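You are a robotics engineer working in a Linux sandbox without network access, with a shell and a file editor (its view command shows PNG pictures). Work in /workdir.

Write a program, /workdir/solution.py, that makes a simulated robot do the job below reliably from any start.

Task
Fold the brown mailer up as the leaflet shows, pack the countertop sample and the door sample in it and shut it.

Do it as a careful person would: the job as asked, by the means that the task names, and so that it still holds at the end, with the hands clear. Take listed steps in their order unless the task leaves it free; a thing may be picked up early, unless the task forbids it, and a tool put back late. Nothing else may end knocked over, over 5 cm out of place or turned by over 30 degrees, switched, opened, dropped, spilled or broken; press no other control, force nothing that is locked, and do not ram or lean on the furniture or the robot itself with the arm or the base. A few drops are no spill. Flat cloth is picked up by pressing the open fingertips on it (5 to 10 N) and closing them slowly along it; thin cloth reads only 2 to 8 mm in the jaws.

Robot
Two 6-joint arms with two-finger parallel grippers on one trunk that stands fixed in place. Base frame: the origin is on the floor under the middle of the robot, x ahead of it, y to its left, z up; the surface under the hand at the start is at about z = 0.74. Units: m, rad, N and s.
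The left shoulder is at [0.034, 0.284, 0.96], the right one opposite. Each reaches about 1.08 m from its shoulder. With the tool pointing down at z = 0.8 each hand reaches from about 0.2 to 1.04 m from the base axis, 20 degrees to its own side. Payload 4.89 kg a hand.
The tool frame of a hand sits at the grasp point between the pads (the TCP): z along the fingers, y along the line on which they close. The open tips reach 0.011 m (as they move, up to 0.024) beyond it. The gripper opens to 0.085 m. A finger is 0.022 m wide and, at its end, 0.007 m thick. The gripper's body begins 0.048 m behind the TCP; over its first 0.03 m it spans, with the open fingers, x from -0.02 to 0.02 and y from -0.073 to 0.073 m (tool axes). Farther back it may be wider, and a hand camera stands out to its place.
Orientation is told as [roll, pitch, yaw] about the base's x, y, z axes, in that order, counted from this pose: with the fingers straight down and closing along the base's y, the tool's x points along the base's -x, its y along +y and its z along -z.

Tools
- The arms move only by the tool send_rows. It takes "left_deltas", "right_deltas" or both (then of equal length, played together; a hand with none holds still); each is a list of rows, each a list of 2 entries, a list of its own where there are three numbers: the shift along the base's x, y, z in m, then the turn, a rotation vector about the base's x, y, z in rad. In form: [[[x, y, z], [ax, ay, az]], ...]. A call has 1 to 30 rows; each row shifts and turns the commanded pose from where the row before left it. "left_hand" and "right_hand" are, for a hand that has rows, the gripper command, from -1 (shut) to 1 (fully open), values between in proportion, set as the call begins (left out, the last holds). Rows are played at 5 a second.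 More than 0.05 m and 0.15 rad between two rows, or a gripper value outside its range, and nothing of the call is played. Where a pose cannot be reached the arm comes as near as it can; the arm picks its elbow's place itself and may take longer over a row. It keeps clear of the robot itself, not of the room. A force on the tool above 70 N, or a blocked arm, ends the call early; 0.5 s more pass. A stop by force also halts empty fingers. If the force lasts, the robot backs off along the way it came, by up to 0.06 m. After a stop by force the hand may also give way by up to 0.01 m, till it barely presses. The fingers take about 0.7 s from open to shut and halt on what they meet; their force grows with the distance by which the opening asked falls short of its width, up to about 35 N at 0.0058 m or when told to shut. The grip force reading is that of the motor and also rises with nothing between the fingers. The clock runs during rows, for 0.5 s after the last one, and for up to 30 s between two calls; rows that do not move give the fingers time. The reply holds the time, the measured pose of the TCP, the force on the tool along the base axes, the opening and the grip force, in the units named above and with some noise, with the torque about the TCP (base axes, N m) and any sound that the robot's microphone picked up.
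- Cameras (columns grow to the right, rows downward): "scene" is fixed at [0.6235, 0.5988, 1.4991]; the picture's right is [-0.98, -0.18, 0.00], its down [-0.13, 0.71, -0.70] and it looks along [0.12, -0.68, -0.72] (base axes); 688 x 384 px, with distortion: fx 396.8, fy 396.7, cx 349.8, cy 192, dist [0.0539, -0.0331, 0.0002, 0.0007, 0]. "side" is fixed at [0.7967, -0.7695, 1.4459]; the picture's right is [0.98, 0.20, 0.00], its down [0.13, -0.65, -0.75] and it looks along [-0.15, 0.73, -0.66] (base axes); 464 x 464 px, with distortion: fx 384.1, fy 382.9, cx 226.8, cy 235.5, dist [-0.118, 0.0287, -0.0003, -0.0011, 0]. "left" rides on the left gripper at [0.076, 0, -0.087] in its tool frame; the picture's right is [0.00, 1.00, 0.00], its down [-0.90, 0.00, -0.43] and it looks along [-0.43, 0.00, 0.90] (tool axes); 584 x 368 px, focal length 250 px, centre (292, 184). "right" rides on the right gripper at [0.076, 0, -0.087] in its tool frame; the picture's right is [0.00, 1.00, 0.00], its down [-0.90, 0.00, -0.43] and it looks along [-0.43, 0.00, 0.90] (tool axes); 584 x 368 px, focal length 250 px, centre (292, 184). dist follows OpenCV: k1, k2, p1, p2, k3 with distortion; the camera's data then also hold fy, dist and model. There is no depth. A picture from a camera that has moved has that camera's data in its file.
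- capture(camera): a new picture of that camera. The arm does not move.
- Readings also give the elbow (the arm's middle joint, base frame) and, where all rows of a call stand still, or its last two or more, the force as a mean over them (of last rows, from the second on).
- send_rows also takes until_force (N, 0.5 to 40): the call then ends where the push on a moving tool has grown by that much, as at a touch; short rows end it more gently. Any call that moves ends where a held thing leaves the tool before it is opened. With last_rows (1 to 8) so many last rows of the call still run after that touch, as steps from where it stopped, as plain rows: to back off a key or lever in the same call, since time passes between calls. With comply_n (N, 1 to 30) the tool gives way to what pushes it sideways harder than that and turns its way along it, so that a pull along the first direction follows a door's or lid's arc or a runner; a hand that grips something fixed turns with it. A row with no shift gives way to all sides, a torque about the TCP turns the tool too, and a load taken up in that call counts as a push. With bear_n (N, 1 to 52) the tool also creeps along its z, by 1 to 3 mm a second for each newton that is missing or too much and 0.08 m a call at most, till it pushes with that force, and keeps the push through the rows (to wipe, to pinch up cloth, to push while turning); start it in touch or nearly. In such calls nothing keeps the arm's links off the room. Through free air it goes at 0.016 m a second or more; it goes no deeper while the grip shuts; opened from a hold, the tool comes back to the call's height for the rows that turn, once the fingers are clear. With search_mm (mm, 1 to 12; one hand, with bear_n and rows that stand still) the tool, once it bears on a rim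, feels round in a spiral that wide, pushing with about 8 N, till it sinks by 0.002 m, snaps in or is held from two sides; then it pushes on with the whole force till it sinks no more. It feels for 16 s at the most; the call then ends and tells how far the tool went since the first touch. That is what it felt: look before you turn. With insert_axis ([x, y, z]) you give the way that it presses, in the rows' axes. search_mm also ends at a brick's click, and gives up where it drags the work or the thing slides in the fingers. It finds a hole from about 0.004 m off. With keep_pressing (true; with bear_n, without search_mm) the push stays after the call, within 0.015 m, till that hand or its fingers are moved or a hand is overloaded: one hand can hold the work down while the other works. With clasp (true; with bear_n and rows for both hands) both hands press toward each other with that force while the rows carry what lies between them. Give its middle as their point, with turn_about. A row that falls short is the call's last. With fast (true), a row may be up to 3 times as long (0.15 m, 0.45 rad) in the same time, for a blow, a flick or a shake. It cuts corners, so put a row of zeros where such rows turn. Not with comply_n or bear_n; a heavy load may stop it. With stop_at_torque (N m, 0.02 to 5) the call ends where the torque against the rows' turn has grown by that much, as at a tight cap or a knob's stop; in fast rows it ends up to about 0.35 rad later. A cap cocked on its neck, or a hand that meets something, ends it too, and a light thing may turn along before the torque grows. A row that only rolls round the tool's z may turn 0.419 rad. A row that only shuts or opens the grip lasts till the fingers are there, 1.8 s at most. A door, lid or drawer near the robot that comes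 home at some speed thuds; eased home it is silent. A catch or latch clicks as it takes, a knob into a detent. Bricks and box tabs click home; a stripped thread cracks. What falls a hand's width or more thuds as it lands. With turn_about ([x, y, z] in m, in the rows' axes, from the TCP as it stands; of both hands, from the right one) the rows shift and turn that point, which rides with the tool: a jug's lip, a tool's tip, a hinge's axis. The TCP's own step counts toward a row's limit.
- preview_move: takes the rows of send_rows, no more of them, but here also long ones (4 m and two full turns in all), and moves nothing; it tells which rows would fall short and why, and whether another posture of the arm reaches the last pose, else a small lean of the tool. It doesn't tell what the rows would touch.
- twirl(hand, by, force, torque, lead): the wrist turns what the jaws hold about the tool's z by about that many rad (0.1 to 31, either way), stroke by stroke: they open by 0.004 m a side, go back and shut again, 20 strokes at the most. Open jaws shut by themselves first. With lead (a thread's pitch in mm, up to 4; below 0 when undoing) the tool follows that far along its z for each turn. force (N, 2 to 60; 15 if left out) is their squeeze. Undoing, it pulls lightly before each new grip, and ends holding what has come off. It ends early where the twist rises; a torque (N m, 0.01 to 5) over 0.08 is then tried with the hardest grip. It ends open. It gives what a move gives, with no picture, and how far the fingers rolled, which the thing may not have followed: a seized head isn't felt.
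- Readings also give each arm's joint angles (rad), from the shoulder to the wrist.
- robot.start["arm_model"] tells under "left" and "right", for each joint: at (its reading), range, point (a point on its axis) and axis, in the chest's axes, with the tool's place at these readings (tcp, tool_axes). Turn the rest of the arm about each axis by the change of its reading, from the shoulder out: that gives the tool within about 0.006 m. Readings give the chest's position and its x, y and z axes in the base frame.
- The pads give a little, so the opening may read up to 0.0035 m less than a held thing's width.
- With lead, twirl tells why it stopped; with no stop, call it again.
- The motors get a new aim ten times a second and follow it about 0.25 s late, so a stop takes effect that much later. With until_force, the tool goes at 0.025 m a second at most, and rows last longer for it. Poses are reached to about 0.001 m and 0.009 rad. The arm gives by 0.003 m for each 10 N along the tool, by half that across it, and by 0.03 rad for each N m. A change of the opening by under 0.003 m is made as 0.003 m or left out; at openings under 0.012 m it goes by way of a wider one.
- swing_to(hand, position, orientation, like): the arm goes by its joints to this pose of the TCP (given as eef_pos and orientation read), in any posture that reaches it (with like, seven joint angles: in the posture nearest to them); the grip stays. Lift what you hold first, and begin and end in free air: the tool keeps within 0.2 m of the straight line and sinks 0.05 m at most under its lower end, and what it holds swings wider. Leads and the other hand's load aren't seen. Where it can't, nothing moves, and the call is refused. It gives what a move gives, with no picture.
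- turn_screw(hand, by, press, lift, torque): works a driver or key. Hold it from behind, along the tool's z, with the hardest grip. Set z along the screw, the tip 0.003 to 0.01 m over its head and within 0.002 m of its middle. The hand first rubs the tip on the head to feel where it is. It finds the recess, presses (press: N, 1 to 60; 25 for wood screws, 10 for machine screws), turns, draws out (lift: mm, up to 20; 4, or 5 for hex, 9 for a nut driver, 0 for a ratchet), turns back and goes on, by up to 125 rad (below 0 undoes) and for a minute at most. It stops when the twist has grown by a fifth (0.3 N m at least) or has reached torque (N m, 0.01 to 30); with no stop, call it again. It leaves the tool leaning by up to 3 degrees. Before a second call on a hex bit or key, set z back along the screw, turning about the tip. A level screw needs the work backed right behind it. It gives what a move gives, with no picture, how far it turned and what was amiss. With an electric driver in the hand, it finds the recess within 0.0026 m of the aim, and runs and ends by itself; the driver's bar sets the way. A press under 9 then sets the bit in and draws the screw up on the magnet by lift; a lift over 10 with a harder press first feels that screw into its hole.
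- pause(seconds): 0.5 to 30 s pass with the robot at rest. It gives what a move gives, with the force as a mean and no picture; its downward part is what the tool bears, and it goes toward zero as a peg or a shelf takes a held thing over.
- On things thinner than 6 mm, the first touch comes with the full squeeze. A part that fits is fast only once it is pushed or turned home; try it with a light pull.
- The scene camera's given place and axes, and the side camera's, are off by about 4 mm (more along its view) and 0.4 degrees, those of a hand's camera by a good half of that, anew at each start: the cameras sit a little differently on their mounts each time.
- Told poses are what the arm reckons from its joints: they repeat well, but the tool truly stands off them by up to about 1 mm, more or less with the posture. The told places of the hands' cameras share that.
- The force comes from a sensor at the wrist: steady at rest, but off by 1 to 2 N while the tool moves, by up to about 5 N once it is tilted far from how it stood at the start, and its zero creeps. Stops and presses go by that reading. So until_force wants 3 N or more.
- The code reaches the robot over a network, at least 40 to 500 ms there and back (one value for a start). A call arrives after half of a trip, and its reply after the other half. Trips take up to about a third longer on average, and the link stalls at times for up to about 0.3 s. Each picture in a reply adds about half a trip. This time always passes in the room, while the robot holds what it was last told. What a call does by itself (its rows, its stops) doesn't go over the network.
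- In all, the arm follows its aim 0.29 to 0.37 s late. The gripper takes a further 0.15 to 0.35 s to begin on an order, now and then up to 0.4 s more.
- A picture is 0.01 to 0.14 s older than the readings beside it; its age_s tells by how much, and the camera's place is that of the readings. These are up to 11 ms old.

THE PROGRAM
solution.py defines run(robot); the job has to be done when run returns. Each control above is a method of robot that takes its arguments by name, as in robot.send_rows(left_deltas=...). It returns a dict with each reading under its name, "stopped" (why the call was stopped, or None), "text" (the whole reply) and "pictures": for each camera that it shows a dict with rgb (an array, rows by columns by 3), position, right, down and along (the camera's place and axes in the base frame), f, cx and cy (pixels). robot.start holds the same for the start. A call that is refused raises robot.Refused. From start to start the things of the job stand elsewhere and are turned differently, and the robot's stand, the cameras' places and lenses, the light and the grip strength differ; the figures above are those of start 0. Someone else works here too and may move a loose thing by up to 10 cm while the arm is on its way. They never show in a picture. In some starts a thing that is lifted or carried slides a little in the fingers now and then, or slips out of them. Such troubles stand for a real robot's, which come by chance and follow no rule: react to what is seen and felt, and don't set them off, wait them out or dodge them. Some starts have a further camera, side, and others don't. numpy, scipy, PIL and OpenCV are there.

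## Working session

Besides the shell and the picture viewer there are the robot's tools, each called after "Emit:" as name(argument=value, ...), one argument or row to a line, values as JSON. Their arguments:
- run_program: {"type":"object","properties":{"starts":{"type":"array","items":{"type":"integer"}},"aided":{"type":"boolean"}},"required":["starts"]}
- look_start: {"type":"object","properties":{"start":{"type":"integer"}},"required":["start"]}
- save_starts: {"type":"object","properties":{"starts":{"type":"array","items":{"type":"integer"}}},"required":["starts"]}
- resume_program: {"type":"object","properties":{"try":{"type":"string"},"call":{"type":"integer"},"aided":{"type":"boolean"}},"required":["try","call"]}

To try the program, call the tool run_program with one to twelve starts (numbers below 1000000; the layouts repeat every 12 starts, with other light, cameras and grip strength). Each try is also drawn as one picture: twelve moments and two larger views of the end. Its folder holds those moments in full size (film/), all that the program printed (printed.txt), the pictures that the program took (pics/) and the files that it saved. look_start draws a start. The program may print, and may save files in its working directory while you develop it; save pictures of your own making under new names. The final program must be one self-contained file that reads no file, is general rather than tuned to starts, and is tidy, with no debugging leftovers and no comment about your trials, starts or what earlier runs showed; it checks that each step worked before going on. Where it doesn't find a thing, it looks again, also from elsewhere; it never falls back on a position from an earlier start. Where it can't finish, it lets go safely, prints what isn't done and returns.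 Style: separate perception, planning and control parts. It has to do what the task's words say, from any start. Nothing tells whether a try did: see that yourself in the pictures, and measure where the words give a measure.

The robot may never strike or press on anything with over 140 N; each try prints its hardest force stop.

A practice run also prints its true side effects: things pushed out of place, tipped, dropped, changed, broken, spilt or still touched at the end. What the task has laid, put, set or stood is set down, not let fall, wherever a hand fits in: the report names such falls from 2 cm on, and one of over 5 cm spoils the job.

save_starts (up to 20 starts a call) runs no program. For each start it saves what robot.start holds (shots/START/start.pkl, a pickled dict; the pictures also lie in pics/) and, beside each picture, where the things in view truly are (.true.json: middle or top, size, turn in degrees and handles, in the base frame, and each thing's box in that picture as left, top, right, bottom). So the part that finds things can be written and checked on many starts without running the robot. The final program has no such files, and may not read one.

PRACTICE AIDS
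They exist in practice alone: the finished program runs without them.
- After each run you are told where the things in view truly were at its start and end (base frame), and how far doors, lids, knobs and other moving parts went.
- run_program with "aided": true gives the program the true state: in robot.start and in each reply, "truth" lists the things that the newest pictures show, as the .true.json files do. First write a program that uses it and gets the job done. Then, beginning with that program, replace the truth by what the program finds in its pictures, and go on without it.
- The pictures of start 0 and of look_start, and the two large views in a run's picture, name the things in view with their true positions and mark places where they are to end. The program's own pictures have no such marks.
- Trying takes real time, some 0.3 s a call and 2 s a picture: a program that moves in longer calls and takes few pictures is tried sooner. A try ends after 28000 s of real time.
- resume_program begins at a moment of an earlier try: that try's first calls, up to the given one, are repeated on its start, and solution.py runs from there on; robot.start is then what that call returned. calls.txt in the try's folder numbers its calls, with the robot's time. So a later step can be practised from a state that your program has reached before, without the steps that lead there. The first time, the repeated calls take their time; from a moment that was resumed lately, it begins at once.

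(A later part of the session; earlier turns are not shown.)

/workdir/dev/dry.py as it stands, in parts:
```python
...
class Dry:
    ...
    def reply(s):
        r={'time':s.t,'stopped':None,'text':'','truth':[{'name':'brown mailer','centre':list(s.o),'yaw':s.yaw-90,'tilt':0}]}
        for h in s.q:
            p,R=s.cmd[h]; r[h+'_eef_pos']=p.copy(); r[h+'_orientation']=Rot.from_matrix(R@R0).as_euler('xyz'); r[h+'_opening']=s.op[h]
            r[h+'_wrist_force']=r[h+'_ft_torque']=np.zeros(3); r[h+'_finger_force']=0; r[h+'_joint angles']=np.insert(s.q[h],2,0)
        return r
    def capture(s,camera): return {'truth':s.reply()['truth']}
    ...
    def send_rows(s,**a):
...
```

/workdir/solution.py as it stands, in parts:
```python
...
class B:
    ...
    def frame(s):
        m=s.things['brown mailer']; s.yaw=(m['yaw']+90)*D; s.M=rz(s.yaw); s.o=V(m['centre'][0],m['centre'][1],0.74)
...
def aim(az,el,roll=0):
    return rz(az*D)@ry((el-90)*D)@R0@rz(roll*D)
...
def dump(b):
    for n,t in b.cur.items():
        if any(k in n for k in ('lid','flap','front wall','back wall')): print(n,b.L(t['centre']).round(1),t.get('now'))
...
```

```bash
cd /workdir; mkdir -p src; cat > src/1_model.py <<'EOF'
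"""Fold the brown mailer, pack the two samples in it and shut it.

Lengths are in mm, angles in degrees, forces in N.  The mailer's own frame has its origin
under the middle of the base panel, u toward the lid, v to the left and z up.

Parts: shapes (geometry, mailer, gripper), perception, planning, control, the job.
"""
import itertools
from collections import namedtuple

import cv2
import numpy as np
from scipy import ndimage
from scipy.spatial.transform import Rotation


class Trouble(Exception):
    """A step that did not go as it should."""


# ======================================================================================
# Shapes
# ======================================================================================

HANDS = ("left", "right")
SIDE = {"left": 1, "right": -1}
OTHER = {"left": "right", "right": "left"}
Pose = namedtuple("Pose", "p R")


def vec(*numbers):
    return np.array(numbers, float)


def sin(angle):
    return np.sin(np.radians(angle))


def cos(angle):
    return np.cos(np.radians(angle))


def heading(direction):
    return float(np.degrees(np.arctan2(direction[1], direction[0])))


def wrap(angle, period=360):
    return (angle + period / 2) % period - period / 2


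def unit(a):
    return a / np.linalg.norm(a, axis=-1, keepdims=True)


def rot(axis, angle):
    """Rotation matrix about a unit axis."""
    x, y, z = axis
    cross = np.array([[0, -z, y], [z, 0, -x], [-y, x, 0]], float)
    return np.eye(3) + sin(angle) * cross + (1 - cos(angle)) * cross @ cross


def rx(angle):
    return rot((1, 0, 0), angle)


def ry(angle):
    return rot((0, 1, 0), angle)


def rz(angle):
    return rot((0, 0, 1), angle)


def turn_between(start, end):
    """Rotation vector (rad) from one orientation to another."""
    return Rotation.from_matrix(end @ start.T).as_rotvec()


DOWN = np.diag([-1.0, 1.0, -1.0])
UP = vec(0, 0, 1)
FINGER_WIDTH, FINGER_THICKNESS, FULL_OPENING = 22.0, 7.0, 85.0


def pointing(azimuth, dip, roll=0):
    """Tool orientation whose fingers point along an azimuth, dipped below the level."""
    return rz(azimuth) @ ry(dip - 90) @ DOWN @ rz(roll)


def tip_length(opening):
    """How far the fingertips reach beyond the TCP; they swing on an arc."""
    return np.sqrt(57.5 ** 2 - (opening / 2 - 5.5) ** 2) - 33


def tip_bulge(R, normal, opening):
    """How far the outermost fingertip corner stands from the tips' middle along a normal."""
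    return (FINGER_WIDTH / 2 * abs(normal @ R[:, 0])
            + (opening / 2 + FINGER_THICKNESS) * abs(normal @ R[:, 1]))


def backed_off(pose, distance):
    return Pose(pose.p - pose.R[:, 2] * distance, pose.R)


def raised(pose, height):
    return Pose(pose.p + UP * height, pose.R)


class Frame:
    """An upright frame on the table; it turns local fingertip places into tool poses."""

    def __init__(self, origin, yaw):
        self.origin, self.yaw = vec(*origin), float(yaw)
        self.axes = rz(yaw)

    def world(self, points):
        return np.asarray(points, float) @ self.axes.T + self.origin

    def local(self, points):
        return (np.asarray(points, float) - self.origin) @ self.axes

    def shifted(self, pose, *shift):
        return Pose(pose.p + self.axes @ vec(*shift), pose.R)

    def tips_at(self, point, R, opening=0):
        """The middle between the fingertips at a point."""
        R = self.axes @ R
        return Pose(self.world(point) - R[:, 2] * tip_length(opening), R)

    def tips_over(self, u, v, z, R, opening=0):
        """The lowest fingertip corner at height z."""
        return self.tips_at((u, v, z + tip_bulge(R, UP, opening)), R, opening)

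    def tips_against(self, point, normal, R):
        """Shut fingertips touching the card at a point; the normal faces the fingers."""
        return self.tips_at(point + normal * (CARD / 2 + tip_bulge(R, normal, 0)), R)


CARD = 2.8
HALF_U, HALF_V, WALL, LID, FLAP = 61.5, 98.0, 65.5, 118.0, 58.5
SAMPLE = vec(100, 50, 19)
Panel = namedtuple("Panel", "parent hinge axis outline")


def mailer_panels():
    """The flat blank: each panel with its parent, its crease and its outline."""
    def strip(u0, u1, v0, v1):
        return [(u0, v0), (u1, v0), (u1, v1), (u0, v1)]

    flap_side = [(245, 83), (285, 83), (298, 77), (303.5, 63)]
    ear = [(63.5, 94), (125, 94), (123, 125), (109.5, 151), (67, 151), (63.5, 147)]
    wing = [(129, 86.5), (238, 86.5), (219, 141.5), (179, 141.5), (160, 131), (146, 120),
            (137, 110), (131, 100)]
    panels = {
        "base": (None, (0, 0), (0, 1), strip(-HALF_U, HALF_U, -HALF_V, HALF_V)),
        "front wall": ("base", (-HALF_U, 0), (0, 1), strip(-126, -HALF_U, -94, 94)),
        "back wall": ("base", (HALF_U, 0), (0, -1), strip(HALF_U, 127, -94, 94)),
        "lid": ("back wall", (127, 0), (0, -1), strip(127, 245, -86.5, 86.5)),
        "tuck flap": ("lid", (245, 0), (0, -1),
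                      [(u, -v) for u, v in flap_side] + flap_side[::-1]),
    }
    for hand, side in SIDE.items():
        for name, parent, crease, outline in (
                ("back ear", "back wall", 94, ear),
                ("front ear", "front wall", 94, [(-u, v) for u, v in ear]),
                ("wing", "lid", 86.5, wing),
                ("outer wall", "base", HALF_V, strip(-62.5, 62.5, HALF_V, 162.5)),
                ("wall top", hand + " outer wall", 162.5, strip(-58.5, 58.5, 162.5, 170)),
                ("inner wall", hand + " wall top", 170,
                 [(-58.5, 170), (58.5, 170), (56.5, 233), (-56.5, 233)])):
            panels[f"{hand} {name}"] = (parent, (0, side * crease), (side, 0),
                                        [(u, side * v) for u, v in outline])
    return {name: Panel(parent, vec(*hinge, CARD / 2), vec(*axis, 0), np.array(outline, float))
            for name, (parent, hinge, axis, outline) in panels.items()}


PANELS = mailer_panels()
BLANK_CORNERS = np.vstack([np.c_[p.outline, np.zeros(len(p.outline))] for p in PANELS.values()])


class Mailer(Frame):
    """The mailer's place and the angle of each crease (0 is flat)."""

    def __init__(self, origin, yaw, folds=None):
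        super().__init__(origin, yaw)
        self.folds = {**{name: 0.0 for name in PANELS}, **(folds or {})}

    def folded(self, folds):
        return Mailer(self.origin, self.yaw, {**self.folds, **folds})

    def placements(self):
        """For each panel the rotation and shift that take its flat points into the room."""
        placed = {None: (self.axes, self.origin)}
        for name, panel in PANELS.items():
            R, t = placed[panel.parent]
            fold = rot(panel.axis, self.folds[name])
            placed[name] = (R @ fold, t + R @ (panel.hinge - fold @ panel.hinge))
        del placed[None]
        return placed


EOF
cat > src/4_control.py <<'EOF'
# ======================================================================================
# Control
# ======================================================================================

class Arms:
    """Plays tool paths on the robot and keeps track of the commanded poses."""

    def __init__(self, robot):
        self.robot, self.reply = robot, robot.start
        self.aim, self.sounds = {}, []
        self.settle(*HANDS)

    def pose(self, hand):
        turn = Rotation.from_euler("xyz", self.reply[hand + "_orientation"]).as_matrix()
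        return Pose(vec(*self.reply[hand + "_eef_pos"]) * 1000, turn @ DOWN)

    def force(self, hand):
        return vec(*self.reply[hand + "_wrist_force"])

    def opening(self, hand):
        return self.reply[hand + "_opening"] * 1000

    def joints(self):
        return {hand: np.degrees(self.reply[hand + "_joint angles"]) for hand in HANDS}

    def settle(self, *hands):
        """Count further moves from where the hands are now."""
        for hand in hands:
            self.aim[hand] = self.pose(hand)

    def picture(self, camera):
        return self.robot.capture(camera=camera)["pictures"][camera]

    def move_both(self, paths, openings=None, step=45, turn=8, **options):
        """Follow {hand: [poses]}; tells whether a touch that was asked for ended the move."""
        rows = path_rows({hand: self.aim[hand] for hand in paths}, paths, step, turn)
        grips = {hand + "_hand": opening / (FULL_OPENING / 2) - 1
                 for hand, opening in (openings or {}).items()}
        false_alarms = 0
        while rows:
            batch, rows = rows[:30], rows[30:]
            self.send(batch, {**grips, **options})
            stop = self.reply["stopped"]
            if not stop:
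                continue
            self.settle(*paths)
            if "until_force" in options:
                return True
            false_alarms += 1
            if "left the tool" not in stop or false_alarms > 3:
                raise Trouble("the arm was stopped: " + stop)
            gaps = [sum(np.linalg.norm(row[h].p - self.aim[h].p) for h in paths) for row in batch]
            rest = batch[min(int(np.argmin(gaps)) + 1, len(batch) - 1):] + rows
            rows = path_rows({hand: self.aim[hand] for hand in paths},
                             {hand: [row[hand] for row in rest] for hand in paths}, 45, 8)
        return False

    def send(self, rows, options):
        deltas = {hand + "_deltas": [] for hand in rows[0]}
        for row in rows:
            for hand, pose in row.items():
                last, self.aim[hand] = self.aim[hand], pose
                deltas[hand + "_deltas"].append([((pose.p - last.p) / 1000).tolist(),
                                                 turn_between(last.R, pose.R).tolist()])
        self.reply = self.robot.send_rows(**deltas, **options)
        self.sounds += [line for line in self.reply["text"].splitlines() if line.startswith("heard")]
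        if "out of reach" in self.reply["text"]:
            self.settle(*rows[0])
            raise Trouble("a pose was out of reach")

    def move(self, hand, *poses, opening=None, **options):
        return self.move_both({hand: poses}, None if opening is None else {hand: opening}, **options)

    def wait(self, hand, rows=3, **options):
        self.move(hand, *[self.aim[hand]] * rows, **options)

    def grip(self, openings):
        self.move_both({hand: [self.aim[hand]] * 3 for hand in openings}, openings)

    def press(self, hand, newtons, direction=-UP, rows=6, **options):
        self.wait(hand, rows, bear_n=newtons, insert_axis=direction.tolist(), **options)
        self.settle(hand)

    def hold_down(self, hand, newtons=30):
        """Pin the work to the table, without a sideways push that would make it creep."""
        before = self.force(hand)
        self.press(hand, newtons, keep_pressing=True)
        for _ in range(3):
            sideways = (self.force(hand) - before) * (1, 1, 0)
            if np.linalg.norm(sideways) < 2:
                break
            self.aim[hand], eased = self.pose(hand), self.pose(hand)
            self.move(hand, *[Pose(eased.p + 0.3 * sideways, eased.R)] * 3, bear_n=newtons,
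                      keep_pressing=True, insert_axis=[0, 0, -1])
            self.settle(hand)
        if self.force(hand)[2] - before[2] < newtons / 2:
            raise Trouble("nothing was there to hold down")

    def lift_off(self, hand, height=15):
        """End a press; the robot's own aim lies about a centimetre under the tool."""
        self.settle(hand)
        self.move(hand, raised(self.aim[hand], height + 10), step=8)
        self.settle(hand)


EOF
cat > src/3_plan.py <<'EOF'
# ======================================================================================
# Planning
# ======================================================================================

def path_rows(starts, paths, step, turn):
    """Cut {hand: [poses]} into short rows; the hands reach their n-th poses together."""
    rows, here = [], dict(starts)
    for k in range(max(len(path) for path in paths.values())):
        goals = {hand: path[min(k, len(path) - 1)] for hand, path in paths.items()}
        legs = {hand: (goal.p - here[hand].p, turn_between(here[hand].R, goal.R))
                for hand, goal in goals.items()}
        count = max(max(np.linalg.norm(shift) / step, np.degrees(np.linalg.norm(spin)) / turn, 1)
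                    for shift, spin in legs.values())
        count = int(np.ceil(count - 1e-6))
        for share in np.arange(1, count + 1) / count:
            rows.append({hand: Pose(here[hand].p + shift * share,
                                    Rotation.from_rotvec(spin * share).as_matrix() @ here[hand].R)
                         for hand, (shift, spin) in legs.items()})
        here = goals
    return rows


def view_pose(frame, hand, target=(30, 0, 40), distance=370, lean=30, pitch=10):
    """Pose from which the hand's camera shows a target in the part clear of the fingers."""
    R = frame.axes @ rx(-SIDE[hand] * lean) @ ry(-pitch) @ DOWN
    sight = R @ vec(-sin(14), 0, cos(14))
    return Pose(frame.world(target) - sight * distance - R @ vec(76, 0, -87), R)


EOF
cat > dev/rec.py <<'EOF'
# ---- practice only: recording
import pickle as _pk, time as _time
_log=open('log.txt','w'); _rec=[]; _truth={}
def say(*a): _log.write(' '.join(str(x) for x in a)+'\n'); _log.flush()
def _note(r):
    t=r.get('truth') or []
    if isinstance(t,dict): t=t.get('things',[])
    _truth.update({x['name']:x for x in t}); return {x['name']:x for x in t}
def record(tag,pic,pose,truth,**kw):
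    d={k:v for k,v in pic.items() if k!='rgb'}; d['png']=cv2.imencode('.png',np.ascontiguousarray(pic['rgb']))[1].tobytes()
    _rec.append(dict(tag=tag,pic=d,pose=tuple(pose) if pose else None,truth=truth,**kw))
    with open('rec.pkl','ab') as f: _pk.dump(_rec[-1],f)
EOF
cat > dev/s1.py <<'EOF'
def run(robot):
    a=Arms(robot); _note(robot.start)
    def shoot(tag):
        for h in HANDS:
            r=robot.capture(camera=h); record(tag+' '+h,r['pictures'][h],a.pose(h),_note(r))
    a.move_both({h:[Pose(vec(540,SIDE[h]*230+30,1080),ry(-8)@DOWN)] for h in HANDS}); shoot('survey')
    m=_truth['brown mailer']; box=Mailer(vec(*m['centre'][:2],0.74)*1000,m['yaw']+90); c=box.world((61,0,0))
    for roll in (-80,80):
        a.move_both({h:[Pose(vec(min(c[0],720),c[1]+SIDE[h]*(170 if roll<0 else 210),1050),rz(SIDE[h]*roll)@DOWN)] for h in HANDS}); shoot('roll%d'%roll)
    f=Frame((min(c[0],720)-30,c[1],740),0)
    a.move_both({h:[view_pose(f,h)] for h in HANDS}); shoot('home')
    r=robot.capture(camera='scene'); record('scene',r['pictures']['scene'],None,_note(r))
EOF
cat src/1_model.py src/3_plan.py src/4_control.py dev/rec.py dev/s1.py > solution.py; python3 -c "import solution"; rm -f log.txt
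```

```text
(no output)
```

Emit:
run_program(
  starts=[0,1,2,3,7,10],
  aided=true,
)

```text
start 0: the program ran to its end; ended at 15 s after 13 calls; force stops 0; side effects: none; picture: runs/036_start0/film.png
truly, at the start (base frame, m): brown mailer middle [0.664, 0.028, 0.741], turned -64.0 degrees; countertop sample middle [0.654, -0.338, 0.749], turned -58.0 degrees; brown mailer inside top [0.668, 0.03, 0.743], turned -64.0 degrees; door sample middle [0.865, -0.178, 0.749], turned -117.0 degrees; brown mailer left inner wall middle [0.575, 0.209, 0.741], turned to 0.0 degrees (shut 90.0, open 0.0); brown mailer left wall top middle [0.591, 0.178, 0.741], turned to 0.0 degrees (shut 90.0, open 0.0); brown mailer left outer wall middle [0.607, 0.145, 0.741], turned to 0.0 degrees (shut 90.0, open 0.0); brown mailer left front ear middle [0.527, 0.097, 0.741], turned to -0.0 degrees (shut 90.0, open 0.0); brown mailer left back ear middle [0.694, 0.179, 0.741], turned to 0.0 degrees (shut 90.0, open 0.0); white insert cup middle [0.595, 0.41, 0.773], turned -92.0 degrees; brown mailer front wall middle [0.58, -0.013, 0.741], turned to 0.0 degrees (shut 90.0, open 0.0); brown mailer right front ear middle [0.635, -0.123, 0.741], turned to -0.0 degrees (shut 90.0, open 0.0); filter bowl middle [0.69, -0.6, 0.846], turned -90.0 degrees; teal insert cup middle [0.682, 0.41, 0.773], turned -84.0 degrees; brown mailer back wall middle [0.749, 0.069, 0.741], turned to -0.0 degrees (shut 90.0, open 0.0); brown mailer left lid wing middle [0.784, 0.21, 0.741], turned to 0.0 degrees (shut 90.0, open 0.0)
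truly, at the end (base frame, m): brown mailer middle [0.664, 0.028, 0.741], turned -64.0 degrees; countertop sample middle [0.654, -0.338, 0.749], turned -58.0 degrees; brown mailer inside top [0.668, 0.03, 0.743], turned -64.0 degrees; door sample middle [0.865, -0.178, 0.749], turned -117.0 degrees; brown mailer left back ear middle [0.694, 0.179, 0.741], turned to 0.0 degrees (shut 90.0, open 0.0); brown mailer right front ear middle [0.635, -0.123, 0.741], turned to -0.0 degrees (shut 90.0, open 0.0); brown mailer right outer wall middle [0.722, -0.09, 0.741], turned to 0.0 degrees (shut 90.0, open 0.0); brown mailer left outer wall middle [0.607, 0.145, 0.741], turned to 0.0 degrees (shut 90.0, open 0.0); brown mailer left wall top middle [0.591, 0.178, 0.741], turned to 0.0 degrees (shut 90.0, open 0.0); brown mailer left inner wall middle [0.575, 0.209, 0.741], turned to 0.0 degrees (shut 90.0, open 0.0); brown mailer right wall top middle [0.738, -0.122, 0.741], turned to 0.0 degrees (shut 90.0, open 0.0); brown mailer front wall middle [0.58, -0.013, 0.741], turned to 0.0 degrees (shut 90.0, open 0.0); brown mailer right inner wall middle [0.753, -0.154, 0.741], turned to 0.0 degrees (shut 90.0, open 0.0); brown mailer left lid wing middle [0.784, 0.21, 0.741], turned to 0.0 degrees (shut 90.0, open 0.0); brown mailer right back ear middle [0.802, -0.041, 0.741], turned to 0.0 degrees (shut 90.0, open 0.0); brown mailer back wall middle [0.749, 0.069, 0.741], turned to -0.0 degrees (shut 90.0, open 0.0)
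truly, parts that move: brown mailer left inner wall turns from 90 (shut) to 0 (open) degrees: 0 at the start, 0 to 0 on the way, 0 at the end; brown mailer left wall top turns from 90 (shut) to 0 (open) degrees: 0 at the start, 0 to 0 on the way, 0 at the end; brown mailer left outer wall turns from 90 (shut) to 0 (open) degrees: 0 at the start, 0 to 0 on the way, 0 at the end; brown mailer left front ear turns from 90 (shut) to 0 (open) degrees: -0 at the start, -0 to -0 on the way, -0 at the end; brown mailer left back ear turns from 90 (shut) to 0 (open) degrees: 0 at the start, 0 to 0 on the way, 0 at the end; brown mailer front wall turns from 90 (shut) to 0 (open) degrees: 0 at the start, 0 to 0 on the way, 0 at the end; brown mailer right front ear turns from 90 (shut) to 0 (open) degrees: -0 at the start, -0 to -0 on the way, -0 at the end; brown mailer back wall turns from 90 (shut) to 0 (open) degrees: -0 at the start, -0 to -0 on the way, -0 at the end

start 1: the program ran to its end; ended at 15 s after 13 calls; force stops 0; side effects: none; picture: runs/036_start1/film.png
truly, at the start (base frame, m): brown mailer middle [0.735, 0.235, 0.741], turned 47.0 degrees; countertop sample middle [0.719, -0.032, 0.749], turned 104.0 degrees; brown mailer inside top [0.732, 0.238, 0.743], turned 47.0 degrees; door sample middle [0.925, -0.031, 0.749], turned 76.0 degrees; brown mailer lid middle [0.599, 0.362, 0.741], turned to -0.0 degrees (shut 90.0, open 0.0); brown mailer right lid wing middle [0.674, 0.444, 0.741], turned to 0.0 degrees (shut 90.0, open 0.0); brown mailer tuck flap middle [0.534, 0.423, 0.741], turned to -0.0 degrees (shut 90.0, open 0.0); brown mailer back wall middle [0.666, 0.299, 0.741], turned to -0.0 degrees (shut 90.0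, open 0.0); brown mailer right back ear middle [0.751, 0.388, 0.741], turned to 0.0 degrees (shut 90.0, open 0.0); brown mailer left lid wing middle [0.522, 0.281, 0.741], turned to 0.0 degrees (shut 90.0, open 0.0); filter bowl middle [0.74, -0.4, 0.846], turned -90.0 degrees; white insert cup middle [0.645, 0.61, 0.773], turned -92.0 degrees; brown mailer left back ear middle [0.584, 0.209, 0.741], turned to 0.0 degrees (shut 90.0, open 0.0); teal insert cup middle [0.732, 0.61, 0.773], turned -84.0 degrees; brown mailer right outer wall middle [0.824, 0.331, 0.741], turned to 0.0 degrees (shut 90.0, open 0.0); brown mailer right wall top middle [0.849, 0.357, 0.741], turned to 0.0 degrees (shut 90.0, open 0.0)
truly, at the end (base frame, m): brown mailer middle [0.735, 0.235, 0.741], turned 47.0 degrees; countertop sample middle [0.719, -0.032, 0.749], turned 104.0 degrees; brown mailer inside top [0.732, 0.238, 0.743], turned 47.0 degrees; door sample middle [0.925, -0.031, 0.749], turned 76.0 degrees; brown mailer left outer wall middle [0.646, 0.139, 0.741], turned to 0.0 degrees (shut 90.0, open 0.0); brown mailer left wall top middle [0.621, 0.113, 0.741], turned to 0.0 degrees (shut 90.0, open 0.0); brown mailer right lid wing middle [0.674, 0.444, 0.741], turned to 0.0 degrees (shut 90.0, open 0.0); brown mailer lid middle [0.599, 0.362, 0.741], turned to -0.0 degrees (shut 90.0, open 0.0); brown mailer left inner wall middle [0.597, 0.087, 0.741], turned to 0.0 degrees (shut 90.0, open 0.0); brown mailer left back ear middle [0.584, 0.209, 0.741], turned to 0.0 degrees (shut 90.0, open 0.0); brown mailer tuck flap middle [0.534, 0.423, 0.741], turned to -0.0 degrees (shut 90.0, open 0.0); brown mailer left front ear middle [0.719, 0.082, 0.741], turned to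 -0.0 degrees (shut 90.0, open 0.0); brown mailer back wall middle [0.666, 0.299, 0.741], turned to -0.0 degrees (shut 90.0, open 0.0); brown mailer right back ear middle [0.751, 0.388, 0.741], turned to 0.0 degrees (shut 90.0, open 0.0); white insert cup middle [0.645, 0.61, 0.773], turned -92.0 degrees; brown mailer left lid wing middle [0.522, 0.281, 0.741], turned to 0.0 degrees (shut 90.0, open 0.0)
truly, parts that move: brown mailer lid turns from 90 (shut) to 0 (open) degrees: -0 at the start, -0 to -0 on the way, -0 at the end; brown mailer right lid wing turns from 90 (shut) to 0 (open) degrees: 0 at the start, 0 to 0 on the way, 0 at the end; brown mailer tuck flap turns from 90 (shut) to 0 (open) degrees: -0 at the start, -0 to -0 on the way, -0 at the end; brown mailer back wall turns from 90 (shut) to 0 (open) degrees: -0 at the start, -0 to -0 on the way, -0 at the end; brown mailer right back ear turns from 90 (shut) to 0 (open) degrees: 0 at the start, 0 to 0 on the way, 0 at the end; brown mailer left lid wing turns from 90 (shut) to 0 (open) degrees: 0 at the start, 0 to 0 on the way, 0 at the end; brown mailer left back ear turns from 90 (shut) to 0 (open) degrees: 0 at the start, 0 to 0 on the way, 0 at the end; brown mailer right outer wall turns from 90 (shut) to 0 (open) degrees: 0 at the start, 0 to 0 on the way, 0 at the end

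start 2: the program ran to its end; ended at 19 s after 13 calls; force stops 0; side effects: none; picture: runs/036_start2/film.png
truly, at the start (base frame, m): brown mailer middle [0.663, 0.123, 0.741], turned -80.0 degrees; countertop sample middle [0.578, -0.113, 0.749], turned -73.0 degrees; brown mailer inside top [0.667, 0.124, 0.743], turned -80.0 degrees; door sample middle [0.655, -0.234, 0.749], turned -27.0 degrees; filter bowl middle [0.69, -0.5, 0.846], turned -90.0 degrees; brown mailer left outer wall middle [0.641, 0.253, 0.741], turned to 0.0 degrees (shut 90.0, open 0.0); brown mailer left wall top middle [0.635, 0.288, 0.741], turned to 0.0 degrees (shut 90.0, open 0.0); brown mailer left front ear middle [0.551, 0.228, 0.741], turned to -0.0 degrees (shut 90.0, open 0.0); brown mailer left inner wall middle [0.629, 0.323, 0.741], turned to 0.0 degrees (shut 90.0, open 0.0); brown mailer left back ear middle [0.734, 0.26, 0.741], turned to 0.0 degrees (shut 90.0, open 0.0); brown mailer front wall middle [0.571, 0.107, 0.741], turned to 0.0 degrees (shut 90.0, open 0.0); brown mailer back wall middle [0.756, 0.14, 0.741], turned to -0.0 degrees (shut 90.0, open 0.0); brown mailer left lid wing middle [0.829, 0.265, 0.741], turned to 0.0 degrees (shut 90.0, open 0.0); brown mailer right inner wall middle [0.698, -0.076, 0.741], turned to 0.0 degrees (shut 90.0, open 0.0); brown mailer lid middle [0.847, 0.155, 0.741], turned to -0.0 degrees (shut 90.0, open 0.0); brown mailer right outer wall middle [0.686, -0.006, 0.741], turned to 0.0 degrees (shut 90.0, open 0.0)
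truly, at the end (base frame, m): brown mailer middle [0.663, 0.123, 0.741], turned -80.0 degrees; countertop sample middle [0.578, -0.113, 0.749], turned -73.0 degrees; brown mailer inside top [0.667, 0.124, 0.743], turned -80.0 degrees; door sample middle [0.655, -0.234, 0.749], turned -27.0 degrees; brown mailer right outer wall middle [0.686, -0.006, 0.741], turned to 0.0 degrees (shut 90.0, open 0.0); brown mailer left outer wall middle [0.641, 0.253, 0.741], turned to 0.0 degrees (shut 90.0, open 0.0); brown mailer left wall top middle [0.635, 0.288, 0.741], turned to 0.0 degrees (shut 90.0, open 0.0); brown mailer right wall top middle [0.692, -0.041, 0.741], turned to 0.0 degrees (shut 90.0, open 0.0); brown mailer left inner wall middle [0.629, 0.323, 0.741], turned to 0.0 degrees (shut 90.0, open 0.0); brown mailer right front ear middle [0.593, -0.013, 0.741], turned to -0.0 degrees (shut 90.0, open 0.0); brown mailer left back ear middle [0.734, 0.26, 0.741], turned to 0.0 degrees (shut 90.0, open 0.0); brown mailer right inner wall middle [0.698, -0.076, 0.741], turned to 0.0 degrees (shut 90.0, open 0.0); brown mailer left front ear middle [0.551, 0.228, 0.741], turned to -0.0 degrees (shut 90.0, open 0.0); brown mailer right back ear middle [0.776, 0.019, 0.741], turned to 0.0 degrees (shut 90.0, open 0.0); brown mailer front wall middle [0.571, 0.107, 0.741], turned to 0.0 degrees (shut 90.0, open 0.0); brown mailer back wall middle [0.756, 0.14, 0.741], turned to -0.0 degrees (shut 90.0, open 0.0)
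truly, parts that move: brown mailer left outer wall turns from 90 (shut) to 0 (open) degrees: 0 at the start, 0 to 0 on the way, 0 at the end; brown mailer left wall top turns from 90 (shut) to 0 (open) degrees: 0 at the start, 0 to 0 on the way, 0 at the end; brown mailer left front ear turns from 90 (shut) to 0 (open) degrees: -0 at the start, -0 to -0 on the way, -0 at the end; brown mailer left inner wall turns from 90 (shut) to 0 (open) degrees: 0 at the start, 0 to 0 on the way, 0 at the end; brown mailer left back ear turns from 90 (shut) to 0 (open) degrees: 0 at the start, 0 to 0 on the way, 0 at the end; brown mailer front wall turns from 90 (shut) to 0 (open) degrees: 0 at the start, 0 to 0 on the way, 0 at the end; brown mailer back wall turns from 90 (shut) to 0 (open) degrees: -0 at the start, -0 to -0 on the way, -0 at the end; brown mailer left lid wing turns from 90 (shut) to 0 (open) degrees: 0 at the start, 0 to 0 on the way, 0 at the end

start 3: the program ran to its end; ended at 16 s after 13 calls; force stops 0; side effects: none; picture: runs/036_start3/film.png
truly, at the start (base frame, m): brown mailer middle [0.728, 0.086, 0.741], turned -40.0 degrees; countertop sample middle [0.752, -0.197, 0.749], turned -36.0 degrees; brown mailer inside top [0.731, 0.089, 0.743], turned -40.0 degrees; door sample middle [0.71, -0.303, 0.749], turned 4.0 degrees; brown mailer left inner wall middle [0.574, 0.217, 0.741], turned to 0.0 degrees (shut 90.0, open 0.0); brown mailer left wall top middle [0.601, 0.194, 0.741], turned to 0.0 degrees (shut 90.0, open 0.0); brown mailer left front ear middle [0.575, 0.094, 0.741], turned to -0.0 degrees (shut 90.0, open 0.0); brown mailer left outer wall middle [0.628, 0.171, 0.741], turned to 0.0 degrees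 (shut 90.0, open 0.0); filter bowl middle [0.69, -0.6, 0.846], turned -90.0 degrees; brown mailer left back ear middle [0.694, 0.236, 0.741], turned to 0.0 degrees (shut 90.0, open 0.0); white insert cup middle [0.595, 0.41, 0.773], turned -92.0 degrees; brown mailer front wall middle [0.668, 0.015, 0.741], turned to 0.0 degrees (shut 90.0, open 0.0); teal insert cup middle [0.682, 0.41, 0.773], turned -84.0 degrees; brown mailer back wall middle [0.789, 0.158, 0.741], turned to -0.0 degrees (shut 90.0, open 0.0); brown mailer left lid wing middle [0.764, 0.301, 0.741], turned to 0.0 degrees (shut 90.0, open 0.0); brown mailer right front ear middle [0.762, -0.064, 0.741], turned to -0.0 degrees (shut 90.0, open 0.0)
truly, at the end (base frame, m): brown mailer middle [0.728, 0.086, 0.741], turned -40.0 degrees; countertop sample middle [0.752, -0.197, 0.749], turned -36.0 degrees; brown mailer inside top [0.731, 0.089, 0.743], turned -40.0 degrees; door sample middle [0.71, -0.303, 0.749], turned 4.0 degrees; brown mailer front wall middle [0.668, 0.015, 0.741], turned to 0.0 degrees (shut 90.0, open 0.0); brown mailer left back ear middle [0.694, 0.236, 0.741], turned to 0.0 degrees (shut 90.0, open 0.0); teal insert cup middle [0.682, 0.41, 0.773], turned -84.0 degrees; brown mailer left wall top middle [0.601, 0.194, 0.741], turned to 0.0 degrees (shut 90.0, open 0.0); brown mailer left inner wall middle [0.574, 0.217, 0.741], turned to 0.0 degrees (shut 90.0, open 0.0); brown mailer left outer wall middle [0.628, 0.171, 0.741], turned to 0.0 degrees (shut 90.0, open 0.0); white insert cup middle [0.595, 0.41, 0.773], turned -92.0 degrees; brown mailer left lid wing middle [0.764, 0.301, 0.741], turned to 0.0 degrees (shut 90.0, open 0.0); brown mailer right front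 ear middle [0.762, -0.064, 0.741], turned to -0.0 degrees (shut 90.0, open 0.0); brown mailer left front ear middle [0.575, 0.094, 0.741], turned to -0.0 degrees (shut 90.0, open 0.0); teal insert cup middle [0.769, 0.41, 0.773], turned -96.0 degrees; brown mailer back wall middle [0.789, 0.158, 0.741], turned to -0.0 degrees (shut 90.0, open 0.0)
truly, parts that move: brown mailer left inner wall turns from 90 (shut) to 0 (open) degrees: 0 at the start, 0 to 0 on the way, 0 at the end; brown mailer left wall top turns from 90 (shut) to 0 (open) degrees: 0 at the start, 0 to 0 on the way, 0 at the end; brown mailer left front ear turns from 90 (shut) to 0 (open) degrees: -0 at the start, -0 to -0 on the way, -0 at the end; brown mailer left outer wall turns from 90 (shut) to 0 (open) degrees: 0 at the start, 0 to 0 on the way, 0 at the end; brown mailer left back ear turns from 90 (shut) to 0 (open) degrees: 0 at the start, 0 to 0 on the way, 0 at the end; brown mailer front wall turns from 90 (shut) to 0 (open) degrees: 0 at the start, 0 to 0 on the way, 0 at the end; brown mailer back wall turns from 90 (shut) to 0 (open) degrees: -0 at the start, -0 to -0 on the way, -0 at the end; brown mailer left lid wing turns from 90 (shut) to 0 (open) degrees: 0 at the start, 0 to 0 on the way, 0 at the end

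start 7: the program ran to its end; ended at 16 s after 13 calls; force stops 0; side effects: none; picture: runs/036_start7/film.png
truly, at the start (base frame, m): brown mailer middle [0.682, 0.281, 0.741], turned -87.0 degrees; countertop sample middle [0.628, -0.155, 0.749], turned 6.0 degrees; brown mailer inside top [0.686, 0.281, 0.743], turned -87.0 degrees; door sample middle [0.849, 0.009, 0.749], turned 90.0 degrees; brown mailer left front ear middle [0.583, 0.398, 0.741], turned to -0.0 degrees (shut 90.0, open 0.0); brown mailer left outer wall middle [0.675, 0.412, 0.741], turned to 0.0 degrees (shut 90.0, open 0.0); brown mailer left wall top middle [0.674, 0.447, 0.741], turned to 0.0 degrees (shut 90.0, open 0.0); brown mailer left inner wall middle [0.672, 0.483, 0.741], turned to 0.0 degrees (shut 90.0, open 0.0); brown mailer front wall middle [0.589, 0.276, 0.741], turned to 0.0 degrees (shut 90.0, open 0.0); brown mailer left back ear middle [0.768, 0.408, 0.741], turned to 0.0 degrees (shut 90.0, open 0.0); white insert cup middle [0.595, 0.61, 0.773], turned -92.0 degrees; brown mailer back wall middle [0.776, 0.286, 0.741], turned to -0.0 degrees (shut 90.0, open 0.0); teal insert cup middle [0.682, 0.61, 0.773], turned -84.0 degrees; filter bowl middle [0.69, -0.4, 0.846], turned -90.0 degrees; teal insert cup middle [0.769, 0.61, 0.773], turned -96.0 degrees; brown mailer right front ear middle [0.596, 0.154, 0.741], turned to -0.0 degrees (shut 90.0, open 0.0)
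truly, at the end (base frame, m): brown mailer middle [0.682, 0.281, 0.741], turned -87.0 degrees; countertop sample middle [0.628, -0.155, 0.749], turned 6.0 degrees; brown mailer inside top [0.686, 0.281, 0.743], turned -87.0 degrees; door sample middle [0.849, 0.009, 0.749], turned 90.0 degrees; brown mailer left outer wall middle [0.675, 0.412, 0.741], turned to 0.0 degrees (shut 90.0, open 0.0); brown mailer left wall top middle [0.674, 0.447, 0.741], turned to 0.0 degrees (shut 90.0, open 0.0); brown mailer right outer wall middle [0.689, 0.15, 0.741], turned to 0.0 degrees (shut 90.0, open 0.0); brown mailer right wall top middle [0.691, 0.114, 0.741], turned to 0.0 degrees (shut 90.0, open 0.0); brown mailer left inner wall middle [0.672, 0.483, 0.741], turned to 0.0 degrees (shut 90.0, open 0.0); brown mailer right front ear middle [0.596, 0.154, 0.741], turned to -0.0 degrees (shut 90.0, open 0.0); brown mailer left front ear middle [0.583, 0.398, 0.741], turned to -0.0 degrees (shut 90.0, open 0.0); brown mailer right inner wall middle [0.693, 0.079, 0.741], turned to 0.0 degrees (shut 90.0, open 0.0); brown mailer left back ear middle [0.768, 0.408, 0.741], turned to 0.0 degrees (shut 90.0, open 0.0); brown mailer right back ear middle [0.781, 0.163, 0.741], turned to 0.0 degrees (shut 90.0, open 0.0); brown mailer front wall middle [0.589, 0.276, 0.741], turned to 0.0 degrees (shut 90.0, open 0.0); teal insert cup middle [0.682, 0.61, 0.773], turned -84.0 degrees
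truly, parts that move: brown mailer left front ear turns from 90 (shut) to 0 (open) degrees: -0 at the start, -0 to -0 on the way, -0 at the end; brown mailer left outer wall turns from 90 (shut) to 0 (open) degrees: 0 at the start, 0 to 0 on the way, 0 at the end; brown mailer left wall top turns from 90 (shut) to 0 (open) degrees: 0 at the start, 0 to 0 on the way, 0 at the end; brown mailer left inner wall turns from 90 (shut) to 0 (open) degrees: 0 at the start, 0 to 0 on the way, 0 at the end; brown mailer front wall turns from 90 (shut) to 0 (open) degrees: 0 at the start, 0 to 0 on the way, 0 at the end; brown mailer left back ear turns from 90 (shut) to 0 (open) degrees: 0 at the start, 0 to 0 on the way, 0 at the end; brown mailer back wall turns from 90 (shut) to 0 (open) degrees: -0 at the start, -0 to -0 on the way, -0 at the end; brown mailer right front ear turns from 90 (shut) to 0 (open) degrees: -0 at the start, -0 to -0 on the way, -0 at the end

start 10: the program ran to its end; ended at 17 s after 13 calls; force stops 0; side effects: none; picture: runs/036_start10/film.png
truly, at the start (base frame, m): brown mailer middle [0.663, 0.065, 0.741], turned -56.0 degrees; countertop sample middle [0.678, -0.221, 0.749], turned 167.0 degrees; brown mailer inside top [0.666, 0.067, 0.743], turned -56.0 degrees; door sample middle [0.572, -0.242, 0.749], turned 102.0 degrees; filter bowl middle [0.69, -0.55, 0.846], turned -90.0 degrees; brown mailer left back ear middle [0.672, 0.219, 0.741], turned to 0.0 degrees (shut 90.0, open 0.0); brown mailer left lid wing middle [0.757, 0.262, 0.741], turned to 0.0 degrees (shut 90.0, open 0.0); teal insert cup middle [0.682, 0.46, 0.773], turned -84.0 degrees; brown mailer right inner wall middle [0.775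, -0.103, 0.741], turned to 0.0 degrees (shut 90.0, open 0.0); brown mailer left wall top middle [0.57, 0.204, 0.741], turned to 0.0 degrees (shut 90.0, open 0.0); brown mailer left inner wall middle [0.551, 0.233, 0.741], turned to 0.0 degrees (shut 90.0, open 0.0); white insert cup middle [0.595, 0.46, 0.773], turned -92.0 degrees; brown mailer left outer wall middle [0.59, 0.174, 0.741], turned to 0.0 degrees (shut 90.0, open 0.0); brown mailer right front ear middle [0.654, -0.088, 0.741], turned to -0.0 degrees (shut 90.0, open 0.0); teal insert cup middle [0.769, 0.46, 0.773], turned -96.0 degrees; brown mailer right wall top middle [0.756, -0.074, 0.741], turned to 0.0 degrees (shut 90.0, open 0.0)
truly, at the end (base frame, m): brown mailer middle [0.663, 0.065, 0.741], turned -56.0 degrees; countertop sample middle [0.678, -0.221, 0.749], turned 167.0 degrees; brown mailer inside top [0.666, 0.067, 0.743], turned -56.0 degrees; door sample middle [0.572, -0.242, 0.749], turned 102.0 degrees; brown mailer left back ear middle [0.672, 0.219, 0.741], turned to 0.0 degrees (shut 90.0, open 0.0); brown mailer right front ear middle [0.654, -0.088, 0.741], turned to -0.0 degrees (shut 90.0, open 0.0); brown mailer left outer wall middle [0.59, 0.174, 0.741], turned to 0.0 degrees (shut 90.0, open 0.0); brown mailer front wall middle [0.585, 0.013, 0.741], turned to 0.0 degrees (shut 90.0, open 0.0); brown mailer right outer wall middle [0.736, -0.044, 0.741], turned to 0.0 degrees (shut 90.0, open 0.0); brown mailer left wall top middle [0.57, 0.204, 0.741], turned to 0.0 degrees (shut 90.0, open 0.0); brown mailer left inner wall middle [0.551, 0.233, 0.741], turned to 0.0 degrees (shut 90.0, open 0.0); brown mailer left lid wing middle [0.757, 0.262, 0.741], turned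 to 0.0 degrees (shut 90.0, open 0.0); brown mailer right wall top middle [0.756, -0.074, 0.741], turned to 0.0 degrees (shut 90.0, open 0.0); brown mailer right inner wall middle [0.775, -0.103, 0.741], turned to 0.0 degrees (shut 90.0, open 0.0); brown mailer back wall middle [0.741, 0.118, 0.741], turned to -0.0 degrees (shut 90.0, open 0.0); brown mailer right back ear middle [0.808, 0.015, 0.741], turned to 0.0 degrees (shut 90.0, open 0.0)
truly, parts that move: brown mailer left back ear turns from 90 (shut) to 0 (open) degrees: 0 at the start, 0 to 0 on the way, 0 at the end; brown mailer left lid wing turns from 90 (shut) to 0 (open) degrees: 0 at the start, 0 to 0 on the way, 0 at the end; brown mailer right inner wall turns from 90 (shut) to 0 (open) degrees: 0 at the start, 0 to 0 on the way, 0 at the end; brown mailer left wall top turns from 90 (shut) to 0 (open) degrees: 0 at the start, 0 to 0 on the way, 0 at the end; brown mailer left inner wall turns from 90 (shut) to 0 (open) degrees: 0 at the start, 0 to 0 on the way, 0 at the end; brown mailer left outer wall turns from 90 (shut) to 0 (open) degrees: 0 at the start, 0 to 0 on the way, 0 at the end; brown mailer right front ear turns from 90 (shut) to 0 (open) degrees: -0 at the start, -0 to -0 on the way, -0 at the end; brown mailer right wall top turns from 90 (shut) to 0 (open) degrees: 0 at the start, 0 to 0 on the way, 0 at the end
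```

```bash
cd /workdir; ls -ld --time-style=full-iso runs/03[6-9]*/solution.py runs/04*/solution.py runs/03[6-9]*/rec.pkl runs/04*/rec.pkl; tail -1 runs/036*/calls.txt
```

```text
-rw-r--r-- 1 agent agent 3200575 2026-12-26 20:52:37.584082946 +0000 runs/036_start0/rec.pkl
-rw-r--r-- 1 agent agent   14398 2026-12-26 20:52:23.911558261 +0000 runs/036_start0/solution.py
-rw-r--r-- 1 agent agent 3171821 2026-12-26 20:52:23.204082259 +0000 runs/036_start1/rec.pkl
-rw-r--r-- 1 agent agent   14398 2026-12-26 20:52:07.324464894 +0000 runs/036_start1/solution.py
-rw-r--r-- 1 agent agent 3167512 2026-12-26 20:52:24.788082334 +0000 runs/036_start10/rec.pkl
-rw-r--r-- 1 agent agent   14398 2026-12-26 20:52:07.238901686 +0000 runs/036_start10/solution.py
-rw-r--r-- 1 agent agent 2895157 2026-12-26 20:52:25.372082362 +0000 runs/036_start2/rec.pkl
-rw-r--r-- 1 agent agent   14398 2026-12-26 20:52:07.072249968 +0000 runs/036_start2/solution.py
-rw-r--r-- 1 agent agent 2821091 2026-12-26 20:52:21.988082201 +0000 runs/036_start3/rec.pkl
-rw-r--r-- 1 agent agent   14398 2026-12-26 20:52:06.120107169 +0000 runs/036_start3/solution.py
-rw-r--r-- 1 agent agent 2999094 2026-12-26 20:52:40.140083068 +0000 runs/036_start7/rec.pkl
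-rw-r--r-- 1 agent agent   14398 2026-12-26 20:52:25.814977677 +0000 runs/036_start7/solution.pyls: cannot access 'runs/04*/solution.py': No such file or directory
ls: cannot access 'runs/04*/rec.pkl': No such file or directory
tail: option used in invalid context -- 1
```

```bash
cd /workdir
cat > dev/load.py <<'EOF'
import pickle, cv2, numpy as np, glob
def load(d):
    out=[]
    with open(glob.glob('/workdir/runs/'+d)[0]+'/rec.pkl','rb') as f:
        while True:
            try: r=pickle.load(f)
            except EOFError: break
            r['pic']['rgb']=cv2.imdecode(np.frombuffer(r['pic']['png'],np.uint8),1); out.append(r)
    return out
def sheet(ims,cols,path,scale=1):
    h=max(i.shape[0] for i in ims); w=max(i.shape[1] for i in ims)
    ims=[cv2.copyMakeBorder(i,0,h-i.shape[0],0,w-i.shape[1],0) for i in ims]; ims+=[ims[0]*0]*(-len(ims)%cols)
    im=np.vstack([np.hstack(ims[i:i+cols]) for i in range(0,len(ims),cols)])[:,:,::-1]
    cv2.imwrite('/workdir/v/'+path,im if scale==1 else cv2.resize(im,None,fx=scale,fy=scale,interpolation=cv2.INTER_AREA if scale<1 else cv2.INTER_CUBIC))
EOF
python3 -c "
import sys; sys.path.insert(0,'dev'); from load import *
sheet([r['pic']['rgb'] for r in load('036_start3')[:8]],2,'a.png')"
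```

```text
(no output)
```

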